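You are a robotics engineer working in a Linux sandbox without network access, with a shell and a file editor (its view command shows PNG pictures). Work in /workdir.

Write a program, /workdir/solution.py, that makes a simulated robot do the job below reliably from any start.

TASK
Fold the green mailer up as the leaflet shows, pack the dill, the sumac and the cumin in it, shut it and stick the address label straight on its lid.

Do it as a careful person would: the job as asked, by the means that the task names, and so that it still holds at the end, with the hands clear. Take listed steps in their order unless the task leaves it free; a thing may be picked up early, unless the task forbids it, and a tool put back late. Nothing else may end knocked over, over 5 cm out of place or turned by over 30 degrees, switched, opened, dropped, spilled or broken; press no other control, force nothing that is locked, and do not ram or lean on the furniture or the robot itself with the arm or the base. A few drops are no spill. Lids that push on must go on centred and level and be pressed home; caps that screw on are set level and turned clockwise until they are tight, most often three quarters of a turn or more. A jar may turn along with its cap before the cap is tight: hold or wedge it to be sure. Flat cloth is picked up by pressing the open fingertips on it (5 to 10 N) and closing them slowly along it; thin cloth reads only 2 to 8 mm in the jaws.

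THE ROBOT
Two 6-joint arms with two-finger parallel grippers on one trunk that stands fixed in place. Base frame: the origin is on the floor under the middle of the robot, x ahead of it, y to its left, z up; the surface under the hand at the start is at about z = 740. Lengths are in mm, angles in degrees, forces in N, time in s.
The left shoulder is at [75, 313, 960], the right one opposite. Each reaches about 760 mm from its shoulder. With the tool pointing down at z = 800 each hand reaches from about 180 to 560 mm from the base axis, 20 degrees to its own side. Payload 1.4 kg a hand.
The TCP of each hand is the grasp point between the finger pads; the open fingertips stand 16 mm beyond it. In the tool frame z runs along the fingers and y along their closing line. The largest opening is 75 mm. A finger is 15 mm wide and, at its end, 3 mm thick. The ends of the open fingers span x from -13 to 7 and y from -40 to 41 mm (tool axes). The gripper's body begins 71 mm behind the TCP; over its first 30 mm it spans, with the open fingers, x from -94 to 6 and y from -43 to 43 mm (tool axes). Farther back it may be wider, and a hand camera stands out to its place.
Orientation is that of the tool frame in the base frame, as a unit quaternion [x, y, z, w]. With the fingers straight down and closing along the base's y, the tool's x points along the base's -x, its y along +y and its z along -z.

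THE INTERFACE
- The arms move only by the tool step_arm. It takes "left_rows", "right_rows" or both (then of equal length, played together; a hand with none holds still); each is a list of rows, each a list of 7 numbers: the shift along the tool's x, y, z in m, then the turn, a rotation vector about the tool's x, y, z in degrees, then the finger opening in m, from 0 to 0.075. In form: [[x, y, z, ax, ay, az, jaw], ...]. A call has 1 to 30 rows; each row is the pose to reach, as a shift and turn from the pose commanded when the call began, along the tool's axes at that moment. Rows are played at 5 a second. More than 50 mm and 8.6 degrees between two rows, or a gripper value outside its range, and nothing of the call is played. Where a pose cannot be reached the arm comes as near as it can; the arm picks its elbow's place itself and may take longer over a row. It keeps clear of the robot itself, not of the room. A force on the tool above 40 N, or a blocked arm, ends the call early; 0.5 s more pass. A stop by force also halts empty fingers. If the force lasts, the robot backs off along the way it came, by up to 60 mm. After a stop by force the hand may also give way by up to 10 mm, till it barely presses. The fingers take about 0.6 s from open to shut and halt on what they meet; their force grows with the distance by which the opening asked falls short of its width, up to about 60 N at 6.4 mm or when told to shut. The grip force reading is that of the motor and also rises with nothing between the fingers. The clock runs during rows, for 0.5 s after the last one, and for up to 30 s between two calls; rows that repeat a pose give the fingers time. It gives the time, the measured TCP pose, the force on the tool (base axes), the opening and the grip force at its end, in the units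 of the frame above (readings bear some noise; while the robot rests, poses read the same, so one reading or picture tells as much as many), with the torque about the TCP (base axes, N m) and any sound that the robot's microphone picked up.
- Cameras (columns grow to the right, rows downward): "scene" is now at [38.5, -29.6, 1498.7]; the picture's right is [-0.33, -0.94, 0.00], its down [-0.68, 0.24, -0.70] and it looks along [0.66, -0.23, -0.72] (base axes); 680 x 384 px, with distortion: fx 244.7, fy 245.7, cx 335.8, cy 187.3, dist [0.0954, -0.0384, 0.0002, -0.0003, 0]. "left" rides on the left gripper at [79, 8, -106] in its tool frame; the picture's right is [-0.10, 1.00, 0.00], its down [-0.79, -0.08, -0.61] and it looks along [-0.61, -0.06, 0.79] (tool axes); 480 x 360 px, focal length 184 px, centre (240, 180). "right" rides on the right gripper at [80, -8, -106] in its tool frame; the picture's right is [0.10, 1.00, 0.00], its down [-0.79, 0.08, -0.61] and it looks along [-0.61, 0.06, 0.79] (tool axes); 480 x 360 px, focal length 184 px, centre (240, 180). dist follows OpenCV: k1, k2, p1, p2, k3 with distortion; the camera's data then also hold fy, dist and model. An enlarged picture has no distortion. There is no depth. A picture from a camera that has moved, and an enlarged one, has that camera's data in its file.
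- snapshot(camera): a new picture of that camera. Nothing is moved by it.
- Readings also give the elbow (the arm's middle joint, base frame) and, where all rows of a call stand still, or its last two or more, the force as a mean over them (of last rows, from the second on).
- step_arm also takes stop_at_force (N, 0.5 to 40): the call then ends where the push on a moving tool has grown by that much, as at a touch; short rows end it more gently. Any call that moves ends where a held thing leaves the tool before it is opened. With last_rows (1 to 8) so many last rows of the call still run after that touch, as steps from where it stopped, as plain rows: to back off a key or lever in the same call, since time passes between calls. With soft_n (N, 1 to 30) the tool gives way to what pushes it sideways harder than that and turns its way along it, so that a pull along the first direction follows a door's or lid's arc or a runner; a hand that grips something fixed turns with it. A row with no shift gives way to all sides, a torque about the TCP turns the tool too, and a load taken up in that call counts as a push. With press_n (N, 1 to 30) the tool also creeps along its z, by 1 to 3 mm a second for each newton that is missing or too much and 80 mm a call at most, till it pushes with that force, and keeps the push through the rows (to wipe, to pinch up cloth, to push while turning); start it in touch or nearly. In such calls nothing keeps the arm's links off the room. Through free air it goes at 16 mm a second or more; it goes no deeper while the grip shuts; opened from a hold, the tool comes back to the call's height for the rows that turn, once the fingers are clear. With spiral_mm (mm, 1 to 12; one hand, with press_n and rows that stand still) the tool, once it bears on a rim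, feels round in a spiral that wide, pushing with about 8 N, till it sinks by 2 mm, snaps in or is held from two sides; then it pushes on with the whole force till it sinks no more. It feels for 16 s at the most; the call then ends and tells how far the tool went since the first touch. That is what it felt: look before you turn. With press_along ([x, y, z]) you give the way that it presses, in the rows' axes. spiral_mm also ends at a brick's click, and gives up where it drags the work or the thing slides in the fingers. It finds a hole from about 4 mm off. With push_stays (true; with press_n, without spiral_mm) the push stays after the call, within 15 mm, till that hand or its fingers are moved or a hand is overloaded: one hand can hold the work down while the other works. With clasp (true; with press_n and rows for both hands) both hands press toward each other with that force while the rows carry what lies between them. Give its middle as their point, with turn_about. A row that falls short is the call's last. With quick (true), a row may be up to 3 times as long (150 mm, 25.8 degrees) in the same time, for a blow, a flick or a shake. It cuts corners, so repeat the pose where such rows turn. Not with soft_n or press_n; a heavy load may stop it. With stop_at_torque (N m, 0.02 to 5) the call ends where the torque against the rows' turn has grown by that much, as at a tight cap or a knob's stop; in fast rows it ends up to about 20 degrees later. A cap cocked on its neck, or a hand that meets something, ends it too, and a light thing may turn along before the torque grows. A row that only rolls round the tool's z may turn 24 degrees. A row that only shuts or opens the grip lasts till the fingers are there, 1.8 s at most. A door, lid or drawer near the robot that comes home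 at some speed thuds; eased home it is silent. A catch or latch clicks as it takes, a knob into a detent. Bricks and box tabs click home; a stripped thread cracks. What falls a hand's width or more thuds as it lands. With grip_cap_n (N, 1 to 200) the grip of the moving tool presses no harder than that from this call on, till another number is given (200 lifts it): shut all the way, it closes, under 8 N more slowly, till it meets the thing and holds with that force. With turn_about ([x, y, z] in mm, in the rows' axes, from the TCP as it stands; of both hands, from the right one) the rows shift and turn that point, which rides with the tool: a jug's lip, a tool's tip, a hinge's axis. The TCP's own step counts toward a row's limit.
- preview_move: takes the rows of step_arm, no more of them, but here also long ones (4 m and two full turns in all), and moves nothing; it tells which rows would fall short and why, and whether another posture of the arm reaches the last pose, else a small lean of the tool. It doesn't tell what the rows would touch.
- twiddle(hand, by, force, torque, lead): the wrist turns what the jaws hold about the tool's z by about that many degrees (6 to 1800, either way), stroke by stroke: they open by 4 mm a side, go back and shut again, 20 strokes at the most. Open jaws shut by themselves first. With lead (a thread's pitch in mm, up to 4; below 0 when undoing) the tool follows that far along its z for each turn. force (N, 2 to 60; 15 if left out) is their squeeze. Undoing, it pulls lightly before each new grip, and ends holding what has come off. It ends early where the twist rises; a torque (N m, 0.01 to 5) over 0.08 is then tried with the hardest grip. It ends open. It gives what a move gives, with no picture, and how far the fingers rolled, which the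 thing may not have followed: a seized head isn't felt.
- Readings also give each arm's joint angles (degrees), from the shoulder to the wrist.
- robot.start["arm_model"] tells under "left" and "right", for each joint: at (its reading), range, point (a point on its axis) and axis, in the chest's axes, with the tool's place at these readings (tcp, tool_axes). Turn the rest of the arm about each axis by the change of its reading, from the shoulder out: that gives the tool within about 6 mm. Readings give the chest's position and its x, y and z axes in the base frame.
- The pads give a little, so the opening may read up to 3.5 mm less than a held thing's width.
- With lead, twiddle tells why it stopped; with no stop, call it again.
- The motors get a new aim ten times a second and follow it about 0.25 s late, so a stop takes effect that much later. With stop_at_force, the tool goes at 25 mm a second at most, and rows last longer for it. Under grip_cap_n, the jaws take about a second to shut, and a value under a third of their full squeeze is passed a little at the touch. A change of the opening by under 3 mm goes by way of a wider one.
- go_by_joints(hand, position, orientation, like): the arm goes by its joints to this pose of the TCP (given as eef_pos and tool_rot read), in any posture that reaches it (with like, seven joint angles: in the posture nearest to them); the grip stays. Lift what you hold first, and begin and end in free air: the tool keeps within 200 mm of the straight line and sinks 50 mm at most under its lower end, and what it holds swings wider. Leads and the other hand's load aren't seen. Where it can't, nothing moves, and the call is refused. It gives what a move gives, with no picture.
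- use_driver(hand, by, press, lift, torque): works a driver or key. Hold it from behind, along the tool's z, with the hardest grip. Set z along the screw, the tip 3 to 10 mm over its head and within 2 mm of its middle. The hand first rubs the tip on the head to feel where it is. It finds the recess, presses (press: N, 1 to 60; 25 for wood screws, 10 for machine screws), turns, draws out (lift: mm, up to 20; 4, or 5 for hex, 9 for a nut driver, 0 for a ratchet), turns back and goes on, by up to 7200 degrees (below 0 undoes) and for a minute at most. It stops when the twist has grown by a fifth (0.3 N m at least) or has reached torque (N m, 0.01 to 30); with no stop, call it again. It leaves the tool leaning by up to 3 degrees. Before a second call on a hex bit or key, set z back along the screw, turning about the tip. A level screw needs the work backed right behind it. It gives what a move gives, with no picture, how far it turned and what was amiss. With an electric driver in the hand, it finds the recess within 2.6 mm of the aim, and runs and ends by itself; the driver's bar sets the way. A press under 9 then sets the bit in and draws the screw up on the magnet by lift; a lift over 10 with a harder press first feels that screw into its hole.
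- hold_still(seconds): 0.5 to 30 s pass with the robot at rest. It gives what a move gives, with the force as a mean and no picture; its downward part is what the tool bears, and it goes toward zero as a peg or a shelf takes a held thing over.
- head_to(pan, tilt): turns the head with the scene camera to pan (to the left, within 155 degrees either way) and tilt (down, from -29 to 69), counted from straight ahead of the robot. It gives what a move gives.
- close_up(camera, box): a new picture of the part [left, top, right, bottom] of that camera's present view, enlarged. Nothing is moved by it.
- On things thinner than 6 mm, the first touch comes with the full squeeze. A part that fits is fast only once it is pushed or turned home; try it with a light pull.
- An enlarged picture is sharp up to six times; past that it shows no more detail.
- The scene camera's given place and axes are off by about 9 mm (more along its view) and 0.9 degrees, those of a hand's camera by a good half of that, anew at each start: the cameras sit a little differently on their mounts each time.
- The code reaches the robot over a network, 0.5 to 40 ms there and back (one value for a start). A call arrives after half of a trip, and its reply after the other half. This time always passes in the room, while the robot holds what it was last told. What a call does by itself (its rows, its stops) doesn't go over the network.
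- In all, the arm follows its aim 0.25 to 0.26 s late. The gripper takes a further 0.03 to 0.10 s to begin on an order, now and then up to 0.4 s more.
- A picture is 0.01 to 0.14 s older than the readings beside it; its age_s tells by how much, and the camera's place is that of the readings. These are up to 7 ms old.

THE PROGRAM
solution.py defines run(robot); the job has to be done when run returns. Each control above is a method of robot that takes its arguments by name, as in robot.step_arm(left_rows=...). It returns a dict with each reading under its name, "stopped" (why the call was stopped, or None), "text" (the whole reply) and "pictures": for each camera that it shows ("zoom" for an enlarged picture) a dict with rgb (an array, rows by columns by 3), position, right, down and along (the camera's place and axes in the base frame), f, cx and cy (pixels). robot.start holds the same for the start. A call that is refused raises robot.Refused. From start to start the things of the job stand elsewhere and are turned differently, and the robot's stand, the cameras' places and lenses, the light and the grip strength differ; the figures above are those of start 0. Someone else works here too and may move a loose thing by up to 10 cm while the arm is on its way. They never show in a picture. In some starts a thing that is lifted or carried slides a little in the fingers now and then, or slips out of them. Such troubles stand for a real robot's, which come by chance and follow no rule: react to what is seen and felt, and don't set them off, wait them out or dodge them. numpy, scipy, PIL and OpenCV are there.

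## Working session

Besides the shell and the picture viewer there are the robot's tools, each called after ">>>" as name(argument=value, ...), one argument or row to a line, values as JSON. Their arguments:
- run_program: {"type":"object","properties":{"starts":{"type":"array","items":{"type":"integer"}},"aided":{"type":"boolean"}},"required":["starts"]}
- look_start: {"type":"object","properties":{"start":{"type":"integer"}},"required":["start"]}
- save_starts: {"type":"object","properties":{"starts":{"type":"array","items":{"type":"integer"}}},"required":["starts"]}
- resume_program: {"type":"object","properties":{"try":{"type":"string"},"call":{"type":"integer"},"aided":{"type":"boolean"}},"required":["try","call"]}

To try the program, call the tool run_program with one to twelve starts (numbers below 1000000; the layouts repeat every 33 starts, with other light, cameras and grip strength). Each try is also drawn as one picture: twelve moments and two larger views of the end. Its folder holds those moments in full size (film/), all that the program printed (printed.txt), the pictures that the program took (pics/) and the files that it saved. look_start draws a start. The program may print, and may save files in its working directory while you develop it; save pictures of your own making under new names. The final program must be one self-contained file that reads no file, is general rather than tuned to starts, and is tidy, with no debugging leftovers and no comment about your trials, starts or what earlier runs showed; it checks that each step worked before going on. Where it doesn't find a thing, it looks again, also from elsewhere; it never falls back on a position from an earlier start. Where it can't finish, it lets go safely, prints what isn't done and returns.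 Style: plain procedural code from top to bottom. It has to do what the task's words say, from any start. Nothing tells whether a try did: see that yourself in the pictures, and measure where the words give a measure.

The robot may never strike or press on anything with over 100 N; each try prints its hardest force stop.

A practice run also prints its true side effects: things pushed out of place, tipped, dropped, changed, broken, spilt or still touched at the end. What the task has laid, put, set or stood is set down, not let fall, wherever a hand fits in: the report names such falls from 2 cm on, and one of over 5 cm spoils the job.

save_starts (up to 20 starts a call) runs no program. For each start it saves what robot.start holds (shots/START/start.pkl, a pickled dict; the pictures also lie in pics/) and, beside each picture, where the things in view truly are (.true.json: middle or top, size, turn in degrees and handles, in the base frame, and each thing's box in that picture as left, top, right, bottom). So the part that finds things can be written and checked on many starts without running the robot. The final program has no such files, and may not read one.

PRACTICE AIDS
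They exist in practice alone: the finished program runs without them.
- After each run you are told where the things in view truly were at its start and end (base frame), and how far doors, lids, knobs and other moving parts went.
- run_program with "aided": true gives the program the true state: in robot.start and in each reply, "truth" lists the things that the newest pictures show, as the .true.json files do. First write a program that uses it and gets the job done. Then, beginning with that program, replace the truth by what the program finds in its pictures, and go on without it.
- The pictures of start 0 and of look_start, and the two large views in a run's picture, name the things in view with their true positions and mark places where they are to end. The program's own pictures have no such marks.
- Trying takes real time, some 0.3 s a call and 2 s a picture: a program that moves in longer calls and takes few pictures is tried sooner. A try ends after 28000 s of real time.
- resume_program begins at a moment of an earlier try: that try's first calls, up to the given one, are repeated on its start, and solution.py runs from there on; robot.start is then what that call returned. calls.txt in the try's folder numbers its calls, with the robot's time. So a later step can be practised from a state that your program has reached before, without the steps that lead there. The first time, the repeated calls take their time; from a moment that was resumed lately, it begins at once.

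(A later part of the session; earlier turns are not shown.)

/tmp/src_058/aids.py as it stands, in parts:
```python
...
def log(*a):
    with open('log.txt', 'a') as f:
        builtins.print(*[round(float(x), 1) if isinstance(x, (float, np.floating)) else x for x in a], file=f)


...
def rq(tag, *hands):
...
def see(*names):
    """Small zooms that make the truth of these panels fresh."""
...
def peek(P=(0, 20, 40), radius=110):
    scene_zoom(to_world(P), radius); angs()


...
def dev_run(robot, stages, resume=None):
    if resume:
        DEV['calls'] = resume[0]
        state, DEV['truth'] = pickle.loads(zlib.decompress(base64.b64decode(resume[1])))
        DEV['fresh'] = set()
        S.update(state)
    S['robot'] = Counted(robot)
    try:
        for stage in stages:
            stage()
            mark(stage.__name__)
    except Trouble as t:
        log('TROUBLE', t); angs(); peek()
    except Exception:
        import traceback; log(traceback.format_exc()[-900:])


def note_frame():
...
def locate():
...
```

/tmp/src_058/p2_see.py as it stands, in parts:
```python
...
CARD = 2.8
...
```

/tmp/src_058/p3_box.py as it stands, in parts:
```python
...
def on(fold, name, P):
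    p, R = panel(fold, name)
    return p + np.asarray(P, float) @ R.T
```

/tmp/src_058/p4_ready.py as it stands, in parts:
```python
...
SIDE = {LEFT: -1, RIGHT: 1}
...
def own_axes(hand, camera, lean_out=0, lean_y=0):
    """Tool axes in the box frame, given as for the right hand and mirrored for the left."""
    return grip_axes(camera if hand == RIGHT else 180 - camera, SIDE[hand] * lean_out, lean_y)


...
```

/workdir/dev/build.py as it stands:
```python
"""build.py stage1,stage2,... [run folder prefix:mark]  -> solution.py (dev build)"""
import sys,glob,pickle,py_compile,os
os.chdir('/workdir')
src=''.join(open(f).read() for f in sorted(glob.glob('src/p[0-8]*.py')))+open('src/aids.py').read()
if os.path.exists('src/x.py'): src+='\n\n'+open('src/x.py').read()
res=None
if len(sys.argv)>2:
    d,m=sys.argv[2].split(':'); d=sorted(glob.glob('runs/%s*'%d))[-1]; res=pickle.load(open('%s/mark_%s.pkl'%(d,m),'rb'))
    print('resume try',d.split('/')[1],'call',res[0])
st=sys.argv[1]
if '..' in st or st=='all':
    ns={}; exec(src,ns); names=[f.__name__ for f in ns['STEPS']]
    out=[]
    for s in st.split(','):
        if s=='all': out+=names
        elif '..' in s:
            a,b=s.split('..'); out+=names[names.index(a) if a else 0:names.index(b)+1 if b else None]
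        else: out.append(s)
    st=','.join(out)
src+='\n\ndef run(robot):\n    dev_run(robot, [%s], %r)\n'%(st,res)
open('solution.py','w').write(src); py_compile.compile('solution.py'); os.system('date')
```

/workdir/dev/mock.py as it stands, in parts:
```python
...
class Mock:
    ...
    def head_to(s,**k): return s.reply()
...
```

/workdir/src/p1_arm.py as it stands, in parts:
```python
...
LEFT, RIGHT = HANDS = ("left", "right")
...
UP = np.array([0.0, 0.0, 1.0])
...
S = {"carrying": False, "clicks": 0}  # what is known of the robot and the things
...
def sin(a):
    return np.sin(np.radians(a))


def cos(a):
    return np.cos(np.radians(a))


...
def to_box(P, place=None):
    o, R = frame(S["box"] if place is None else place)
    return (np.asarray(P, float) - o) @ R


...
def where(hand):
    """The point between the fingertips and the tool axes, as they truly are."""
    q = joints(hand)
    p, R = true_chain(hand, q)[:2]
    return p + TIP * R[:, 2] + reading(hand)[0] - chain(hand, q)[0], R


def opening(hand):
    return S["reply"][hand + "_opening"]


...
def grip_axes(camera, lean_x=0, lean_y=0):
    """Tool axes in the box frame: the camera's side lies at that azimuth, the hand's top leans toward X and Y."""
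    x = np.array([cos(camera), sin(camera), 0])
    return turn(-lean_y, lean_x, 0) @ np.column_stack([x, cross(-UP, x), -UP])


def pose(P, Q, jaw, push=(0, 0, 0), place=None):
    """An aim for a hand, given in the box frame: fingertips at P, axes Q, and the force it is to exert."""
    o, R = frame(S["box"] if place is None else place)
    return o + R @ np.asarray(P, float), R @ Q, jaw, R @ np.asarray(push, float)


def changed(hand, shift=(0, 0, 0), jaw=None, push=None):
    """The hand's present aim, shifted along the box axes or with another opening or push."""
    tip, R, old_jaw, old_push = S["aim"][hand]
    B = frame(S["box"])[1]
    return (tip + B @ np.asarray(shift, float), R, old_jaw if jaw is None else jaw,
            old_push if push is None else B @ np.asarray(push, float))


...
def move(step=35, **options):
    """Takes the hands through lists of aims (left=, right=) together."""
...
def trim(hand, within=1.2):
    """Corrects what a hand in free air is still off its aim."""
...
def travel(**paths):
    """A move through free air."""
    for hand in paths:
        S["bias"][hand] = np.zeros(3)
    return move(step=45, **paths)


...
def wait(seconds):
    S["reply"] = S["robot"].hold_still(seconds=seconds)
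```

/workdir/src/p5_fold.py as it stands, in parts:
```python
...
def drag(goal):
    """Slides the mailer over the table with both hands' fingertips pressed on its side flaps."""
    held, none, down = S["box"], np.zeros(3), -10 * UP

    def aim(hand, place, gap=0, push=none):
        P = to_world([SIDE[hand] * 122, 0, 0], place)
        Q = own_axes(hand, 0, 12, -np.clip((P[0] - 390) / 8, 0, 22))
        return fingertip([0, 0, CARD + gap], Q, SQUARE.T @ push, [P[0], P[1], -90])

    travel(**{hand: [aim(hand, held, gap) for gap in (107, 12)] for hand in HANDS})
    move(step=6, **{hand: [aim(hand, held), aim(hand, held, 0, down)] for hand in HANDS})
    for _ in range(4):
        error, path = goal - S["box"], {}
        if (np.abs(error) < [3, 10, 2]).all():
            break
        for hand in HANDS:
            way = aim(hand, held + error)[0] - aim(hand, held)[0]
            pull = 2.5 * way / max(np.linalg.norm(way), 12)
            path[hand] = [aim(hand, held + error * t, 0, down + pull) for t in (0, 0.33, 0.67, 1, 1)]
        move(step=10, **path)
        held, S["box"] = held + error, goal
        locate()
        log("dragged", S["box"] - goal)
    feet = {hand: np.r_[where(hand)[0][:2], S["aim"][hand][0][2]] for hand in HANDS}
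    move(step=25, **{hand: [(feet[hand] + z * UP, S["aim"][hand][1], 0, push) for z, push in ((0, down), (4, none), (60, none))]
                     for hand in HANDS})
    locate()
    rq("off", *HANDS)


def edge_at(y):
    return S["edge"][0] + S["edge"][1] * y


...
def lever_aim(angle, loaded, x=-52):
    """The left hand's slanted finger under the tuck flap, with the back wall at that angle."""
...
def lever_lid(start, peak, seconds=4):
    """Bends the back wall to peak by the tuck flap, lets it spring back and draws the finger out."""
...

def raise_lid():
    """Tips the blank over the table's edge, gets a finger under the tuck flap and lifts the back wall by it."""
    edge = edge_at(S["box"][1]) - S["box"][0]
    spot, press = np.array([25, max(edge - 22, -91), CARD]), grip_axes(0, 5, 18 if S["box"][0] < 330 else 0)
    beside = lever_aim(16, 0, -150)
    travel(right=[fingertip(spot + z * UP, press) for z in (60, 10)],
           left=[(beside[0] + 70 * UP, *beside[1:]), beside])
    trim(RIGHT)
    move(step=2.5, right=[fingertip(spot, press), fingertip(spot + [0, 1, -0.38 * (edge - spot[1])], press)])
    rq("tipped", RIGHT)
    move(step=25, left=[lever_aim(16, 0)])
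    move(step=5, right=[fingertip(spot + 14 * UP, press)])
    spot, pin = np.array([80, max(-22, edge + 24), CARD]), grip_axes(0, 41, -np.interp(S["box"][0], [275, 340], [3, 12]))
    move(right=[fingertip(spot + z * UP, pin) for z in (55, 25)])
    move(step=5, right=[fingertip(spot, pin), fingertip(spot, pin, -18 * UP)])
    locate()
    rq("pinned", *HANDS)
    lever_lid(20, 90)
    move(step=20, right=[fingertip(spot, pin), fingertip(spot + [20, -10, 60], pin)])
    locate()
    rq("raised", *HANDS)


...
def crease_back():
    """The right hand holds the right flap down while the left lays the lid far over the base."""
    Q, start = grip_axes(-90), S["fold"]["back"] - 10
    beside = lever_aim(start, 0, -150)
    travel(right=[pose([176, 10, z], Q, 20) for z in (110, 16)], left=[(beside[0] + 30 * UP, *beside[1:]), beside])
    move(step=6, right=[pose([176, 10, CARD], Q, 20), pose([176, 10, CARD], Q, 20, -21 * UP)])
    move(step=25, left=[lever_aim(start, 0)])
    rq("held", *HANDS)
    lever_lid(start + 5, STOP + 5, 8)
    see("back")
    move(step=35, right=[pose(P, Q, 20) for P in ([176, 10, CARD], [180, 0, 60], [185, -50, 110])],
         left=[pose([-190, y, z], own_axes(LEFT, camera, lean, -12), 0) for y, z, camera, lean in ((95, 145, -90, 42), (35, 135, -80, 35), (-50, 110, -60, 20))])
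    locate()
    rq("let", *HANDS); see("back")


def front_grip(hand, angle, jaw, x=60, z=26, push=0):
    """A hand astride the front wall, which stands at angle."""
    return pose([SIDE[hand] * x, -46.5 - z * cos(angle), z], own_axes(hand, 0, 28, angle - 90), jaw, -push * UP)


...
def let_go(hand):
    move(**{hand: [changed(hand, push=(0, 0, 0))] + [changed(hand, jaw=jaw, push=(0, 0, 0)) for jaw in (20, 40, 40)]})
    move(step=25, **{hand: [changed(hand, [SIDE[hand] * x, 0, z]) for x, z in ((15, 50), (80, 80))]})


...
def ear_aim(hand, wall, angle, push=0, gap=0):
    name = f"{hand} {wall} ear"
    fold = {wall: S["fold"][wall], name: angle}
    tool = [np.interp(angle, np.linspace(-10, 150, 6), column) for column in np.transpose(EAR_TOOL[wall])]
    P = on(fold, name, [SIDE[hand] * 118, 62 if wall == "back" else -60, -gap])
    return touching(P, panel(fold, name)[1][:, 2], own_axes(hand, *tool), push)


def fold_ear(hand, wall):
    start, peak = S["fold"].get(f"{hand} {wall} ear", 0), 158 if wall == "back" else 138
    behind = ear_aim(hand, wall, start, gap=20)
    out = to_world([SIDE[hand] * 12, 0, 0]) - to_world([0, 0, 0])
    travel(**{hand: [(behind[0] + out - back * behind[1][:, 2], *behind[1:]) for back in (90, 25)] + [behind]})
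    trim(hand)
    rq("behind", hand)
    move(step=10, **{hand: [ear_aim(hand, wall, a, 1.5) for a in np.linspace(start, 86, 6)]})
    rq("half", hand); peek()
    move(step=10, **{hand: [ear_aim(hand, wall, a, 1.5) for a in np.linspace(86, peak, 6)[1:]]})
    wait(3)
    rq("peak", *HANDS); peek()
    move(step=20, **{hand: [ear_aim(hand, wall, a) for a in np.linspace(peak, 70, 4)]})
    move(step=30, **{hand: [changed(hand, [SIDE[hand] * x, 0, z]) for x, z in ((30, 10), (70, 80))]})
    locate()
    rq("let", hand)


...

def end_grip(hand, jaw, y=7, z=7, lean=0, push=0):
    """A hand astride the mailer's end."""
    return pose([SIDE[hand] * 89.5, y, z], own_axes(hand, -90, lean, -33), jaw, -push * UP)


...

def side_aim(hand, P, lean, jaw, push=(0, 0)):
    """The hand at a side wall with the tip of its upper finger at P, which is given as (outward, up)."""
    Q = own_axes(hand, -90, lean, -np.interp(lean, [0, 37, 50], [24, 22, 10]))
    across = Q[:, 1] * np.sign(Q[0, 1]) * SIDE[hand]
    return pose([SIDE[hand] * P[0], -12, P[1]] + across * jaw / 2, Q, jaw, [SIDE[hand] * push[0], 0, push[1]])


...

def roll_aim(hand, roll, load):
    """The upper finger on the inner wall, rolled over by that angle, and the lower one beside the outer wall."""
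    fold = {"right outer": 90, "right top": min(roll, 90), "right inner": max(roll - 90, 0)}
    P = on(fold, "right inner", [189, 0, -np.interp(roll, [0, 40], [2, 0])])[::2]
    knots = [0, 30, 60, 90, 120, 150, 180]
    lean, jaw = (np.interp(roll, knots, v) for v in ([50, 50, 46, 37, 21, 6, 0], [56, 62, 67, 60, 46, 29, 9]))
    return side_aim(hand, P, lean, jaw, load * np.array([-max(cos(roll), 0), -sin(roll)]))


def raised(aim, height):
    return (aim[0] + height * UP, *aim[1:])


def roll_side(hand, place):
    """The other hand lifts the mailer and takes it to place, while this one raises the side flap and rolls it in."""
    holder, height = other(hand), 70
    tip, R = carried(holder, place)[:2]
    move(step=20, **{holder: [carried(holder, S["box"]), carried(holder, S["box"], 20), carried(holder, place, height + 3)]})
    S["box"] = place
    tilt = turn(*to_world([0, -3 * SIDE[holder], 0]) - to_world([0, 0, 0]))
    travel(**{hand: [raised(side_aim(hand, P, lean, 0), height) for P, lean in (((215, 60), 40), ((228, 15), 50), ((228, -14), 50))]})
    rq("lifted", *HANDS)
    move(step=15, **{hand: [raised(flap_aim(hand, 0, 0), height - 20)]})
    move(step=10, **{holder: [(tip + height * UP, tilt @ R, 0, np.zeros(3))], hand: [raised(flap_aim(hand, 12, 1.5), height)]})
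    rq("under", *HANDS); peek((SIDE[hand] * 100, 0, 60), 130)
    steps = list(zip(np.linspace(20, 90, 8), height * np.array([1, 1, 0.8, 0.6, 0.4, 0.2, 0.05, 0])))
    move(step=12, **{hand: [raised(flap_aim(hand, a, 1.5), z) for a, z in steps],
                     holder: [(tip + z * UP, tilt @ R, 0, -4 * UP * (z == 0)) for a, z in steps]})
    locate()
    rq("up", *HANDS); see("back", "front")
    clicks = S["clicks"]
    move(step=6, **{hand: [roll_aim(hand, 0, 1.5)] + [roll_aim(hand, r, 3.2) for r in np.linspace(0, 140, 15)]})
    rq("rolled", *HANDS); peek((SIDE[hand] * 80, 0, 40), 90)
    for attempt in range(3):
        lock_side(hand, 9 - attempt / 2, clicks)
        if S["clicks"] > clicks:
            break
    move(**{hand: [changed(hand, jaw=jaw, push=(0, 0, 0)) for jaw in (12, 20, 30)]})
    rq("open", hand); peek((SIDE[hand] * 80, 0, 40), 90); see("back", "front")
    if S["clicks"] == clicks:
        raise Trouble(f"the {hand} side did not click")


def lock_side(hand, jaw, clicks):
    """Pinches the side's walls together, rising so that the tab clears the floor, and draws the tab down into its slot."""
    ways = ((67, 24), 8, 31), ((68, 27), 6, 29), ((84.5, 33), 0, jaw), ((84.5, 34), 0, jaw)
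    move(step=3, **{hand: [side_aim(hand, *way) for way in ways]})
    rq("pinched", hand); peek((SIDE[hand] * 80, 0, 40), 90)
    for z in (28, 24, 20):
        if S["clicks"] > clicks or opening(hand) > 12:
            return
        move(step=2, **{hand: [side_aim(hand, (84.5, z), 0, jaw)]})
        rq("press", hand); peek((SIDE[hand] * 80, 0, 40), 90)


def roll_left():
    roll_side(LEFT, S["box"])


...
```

```bash
cd /workdir && python3 - <<'E'
p='src/p5_fold.py'; s=open(p).read()
def rep(a,b):
    global s
    assert s.count(a)==1,(a,s.count(a)); s=s.replace(a,b)
def cut(a,b,new):
    global s
    i=s.index(a); j=s.index(b,i); s=s[:i]+new+s[j:]
rep('''def raise_lid():''','''def flap_pin(z, push=0):
    """Both right fingertips over the right side flap, well behind the table's edge."""
    y = np.clip(edge_at(S["box"][1]) - S["box"][0] + 52, 12, 28)
    return pose([176, y, CARD + z], grip_axes(-90, 0, np.interp(S["box"][0], [270, 300], [6, 0])), 20, -push * UP)


def raise_lid():''')
cut('''    spot, pin = np.array([80, max(-22''','''    locate()
    rq("raised"''','''    travel(right=[changed(RIGHT, [20, 20, 40]), flap_pin(70), flap_pin(14)])
    move(step=6, right=[flap_pin(0), flap_pin(0, 21)])
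    locate()
    rq("pinned", *HANDS)
    lever_lid(20, 90)
    move(step=20, right=[changed(RIGHT, push=(0, 0, 0)), changed(RIGHT, [0, 0, 70], push=(0, 0, 0))])
''')
cut('''    Q, start = grip_axes(-90), S["fold"]["back"] - 10''','''    move(step=25, left=[lever_aim(start, 0)])''','''    start = S["fold"]["back"] - 10
    beside = lever_aim(start, 0, -150)
    travel(right=[flap_pin(107), flap_pin(14)], left=[raised(beside, 30), beside])
    move(step=6, right=[flap_pin(0), flap_pin(0, 21)])
''')
rep("right=[pose(P, Q, 20) for P in ([176, 10, CARD], [180, 0, 60], [185, -50, 110])],","right=[flap_pin(0), flap_pin(60), pose([185, -50, 110], grip_axes(-90), 20)],")
# ears
rep('''    P = on(fold, name, [SIDE[hand] * 118, 62 if wall == "back" else -60, -gap])
''','''    out, y = (118, 62) if wall == "back" else (np.interp(angle, [10, 50, 100, 140], [118, 126, 126, 120]), -60)
    P = on(fold, name, [SIDE[hand] * out, y, -gap])
''')
rep("158 if wall == \"back\" else 138","158 if wall == \"back\" else 150")
rep("[ear_aim(hand, wall, a, 1.5) for a in np.linspace(start, 86, 6)]","[ear_aim(hand, wall, a, 1.5 if wall == \"back\" else 2.3) for a in np.linspace(start, 86, 6)]")
cut("def end_grip(","def side_aim(",'''def end_grip(hand, jaw, y, z, lean=33, push=0):
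    """A hand astride the mailer's end."""
    return pose([SIDE[hand] * 89.5, y, z], own_axes(hand, -90, 0, -lean), jaw, -push * UP)


def hold_ears():
    """Takes both ears of the right end in one pinch and draws them down, which stands both walls upright."""
    hand = RIGHT
    move(left=[front_grip(LEFT, 89, 0, push=10)])
    travel(right=[end_grip(hand, 40, -25, 100), end_grip(hand, 40, 8, 55)])
    locate()
    move(step=15, right=[end_grip(hand, 40, 23, 28)])
    trim(hand)
    move(right=[end_grip(hand, jaw, 23, 28) for jaw in (20, 8, 0, 0, 0)], grip_cap_n=5)
    rq("one", hand); see("back")
    move(step=4, right=[end_grip(hand, 0, 19, 16)])
    wait(2)
    rq("drawn", hand); see("back")
    for _ in range(3):
        move(step=6, right=[changed(hand, jaw=34, push=(0, 0, 0)), end_grip(hand, 34, 10, 18, 30), end_grip(hand, 34, 5, 13, 30)])
        trim(hand)
        rq("astride", hand); see("back")
        move(right=[end_grip(hand, jaw, 5, 13, 30) for jaw in (15, 5, 0, 0, 0)])
        rq("both", hand); see("back")
        move(step=3, right=[end_grip(hand, 0, 3, 6), end_grip(hand, 0, 3, 5)])
        rq("drawn", hand); see("back")
        if to_box(where(hand)[0])[2] < 12:
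            break
    move(right=[end_grip(hand, jaw, 3, 6, push=4) for jaw in (0, 0)], grip_cap_n=200)
    let_go(LEFT)
    locate()
    rq("held", hand); see("back", "front")


''')
cut("def roll_aim(","def raised(",'''def roll_aim(hand, roll, load):
    """The upper finger on the inner wall, rolled over by that angle, and the lower one beside the outer wall."""
    knots = [0, 30, 60, 90, 120, 150]
    out, lean, jaw = (np.interp(roll, knots, v) for v in ([189, 189, 189, 190, 195, 202], [50, 50, 46, 37, 21, 6], [56, 62, 67, 61, 52, 37]))
    fold = {"right outer": 90, "right top": min(roll, 90), "right inner": max(roll - 90, 0)}
    P = on(fold, "right inner", [out, 0, -np.interp(roll, [0, 40], [2, 0])])[::2]
    return side_aim(hand, P, lean, jaw, load * np.array([-max(cos(roll), 0), -sin(roll)]))


''')
rep("[roll_aim(hand, r, 3.2) for r in np.linspace(0, 140, 15)]})","[roll_aim(hand, r, np.interp(r, [100, 150], [3.2, 0])) for r in np.linspace(0, 150, 16)]})")
cut("def lock_side(","def roll_left(",'''def lock_side(hand, jaw, clicks):
    """Pinches the side's walls together at their foot, where the tab can't wedge, and draws the tab down into its slot."""
    move(step=4, **{hand: [side_aim(hand, (62, 11), 5, 36)]})
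    trim(hand, 2)
    rq("low", hand); peek((SIDE[hand] * 80, 0, 40), 90)
    move(step=1.5, **{hand: [side_aim(hand, (84.5, 10), 0, jaw)] * 3})
    rq("pinched", hand); peek((SIDE[hand] * 80, 0, 40), 90)
    for z, push in ((6, 4), (5, 12)):
        if S["clicks"] == clicks and opening(hand) < 12:
            move(step=2, **{hand: [side_aim(hand, (84.5, z), 0, jaw, (0, -push))]})
            rq("press", hand); peek((SIDE[hand] * 80, 0, 40), 90)


''')
rep("lock_side(hand, 9 - attempt / 2, clicks)","lock_side(hand, (9.3, 8.6, 10)[attempt], clicks)")
open(p,'w').write(s)
p='src/aids.py'; s=open(p).read()
rep('''        import traceback; log(traceback.format_exc()[-900:])
''','''        import traceback; log(traceback.format_exc()[-900:])
    if not resume: robot.head_to(pan=150, tilt=-20)
''')
open(p,'w').write(s)
E
python3 dev/build.py ..free_box; (python3 dev/mock2.py 3 > /tmp/k1 2>&1 & python3 dev/mock2.py 13 7 > /tmp/k2 2>&1; wait); cat /tmp/k1 /tmp/k2 | grep -v -E "^  --|wrist wrist|turn_for_label card|lay_label card|lower_lid card" | cut -c1-220; python3 dev/build.py all
```

```text
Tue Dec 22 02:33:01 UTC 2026
START 3
call 32 raise_lid right body 8 bodyc row 17
call 33 raise_lid right body 9 bodyc row 3
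call 35 raise_lid right body 7 bodyc row 4
call 37 raise_lid OBST 1 body feeder row 7/8
call 40 raise_lid OBST 1 body feeder row 0/9
box [340.  47. -90.]   -- raise_front 55 136
call 62 crease_back OBST 8 body feeder row 7/8
call 66 crease_back OBST 10 body feeder row 0/13
box [380. 105. -90.]   -- hold_ears 106 280
call 123 roll_right OBST 5 body feeder row 11/12
call 124 roll_right OBST 10 body feeder row 0/3
calls 138 clock 343
START 13
box [413.  15. -90.] box [413.  15. -90.] box [413.  15. -90.] calls 133 clock 329
START 7
box [372.   0. -90.] call 61 crease_back OBST 1 finm feeder row 7/8
call 65 crease_back OBST 2 finm feeder row 0/13
call 85 right_ears OBST 8 body feeder row 17/19
call 86 right_ears OBST 8 body feeder row 3/17
calls 137 clock 338
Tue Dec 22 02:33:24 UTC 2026
```

```bash
cd /workdir && sed -i 's/+ 52, 12, 28)/+ 52, 16, 28)/; s/\[270, 300\], \[6, 0\]/[270, 290], [3, 0]/' src/p5_fold.py && python3 dev/build.py ..raise_lid && python3 dev/mock2.py 3 24 | grep raise_lid; python3 dev/build.py all
```

```text
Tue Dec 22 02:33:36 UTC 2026
call 32 raise_lid right body 8 bodyc row 17
call 33 raise_lid right body 9 bodyc row 3
call 35 raise_lid right body 7 bodyc row 4
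call 37 raise_lid OBST 6 body feeder row 7/8
call 40 raise_lid OBST 6 body feeder row 0/9
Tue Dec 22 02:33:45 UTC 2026
```

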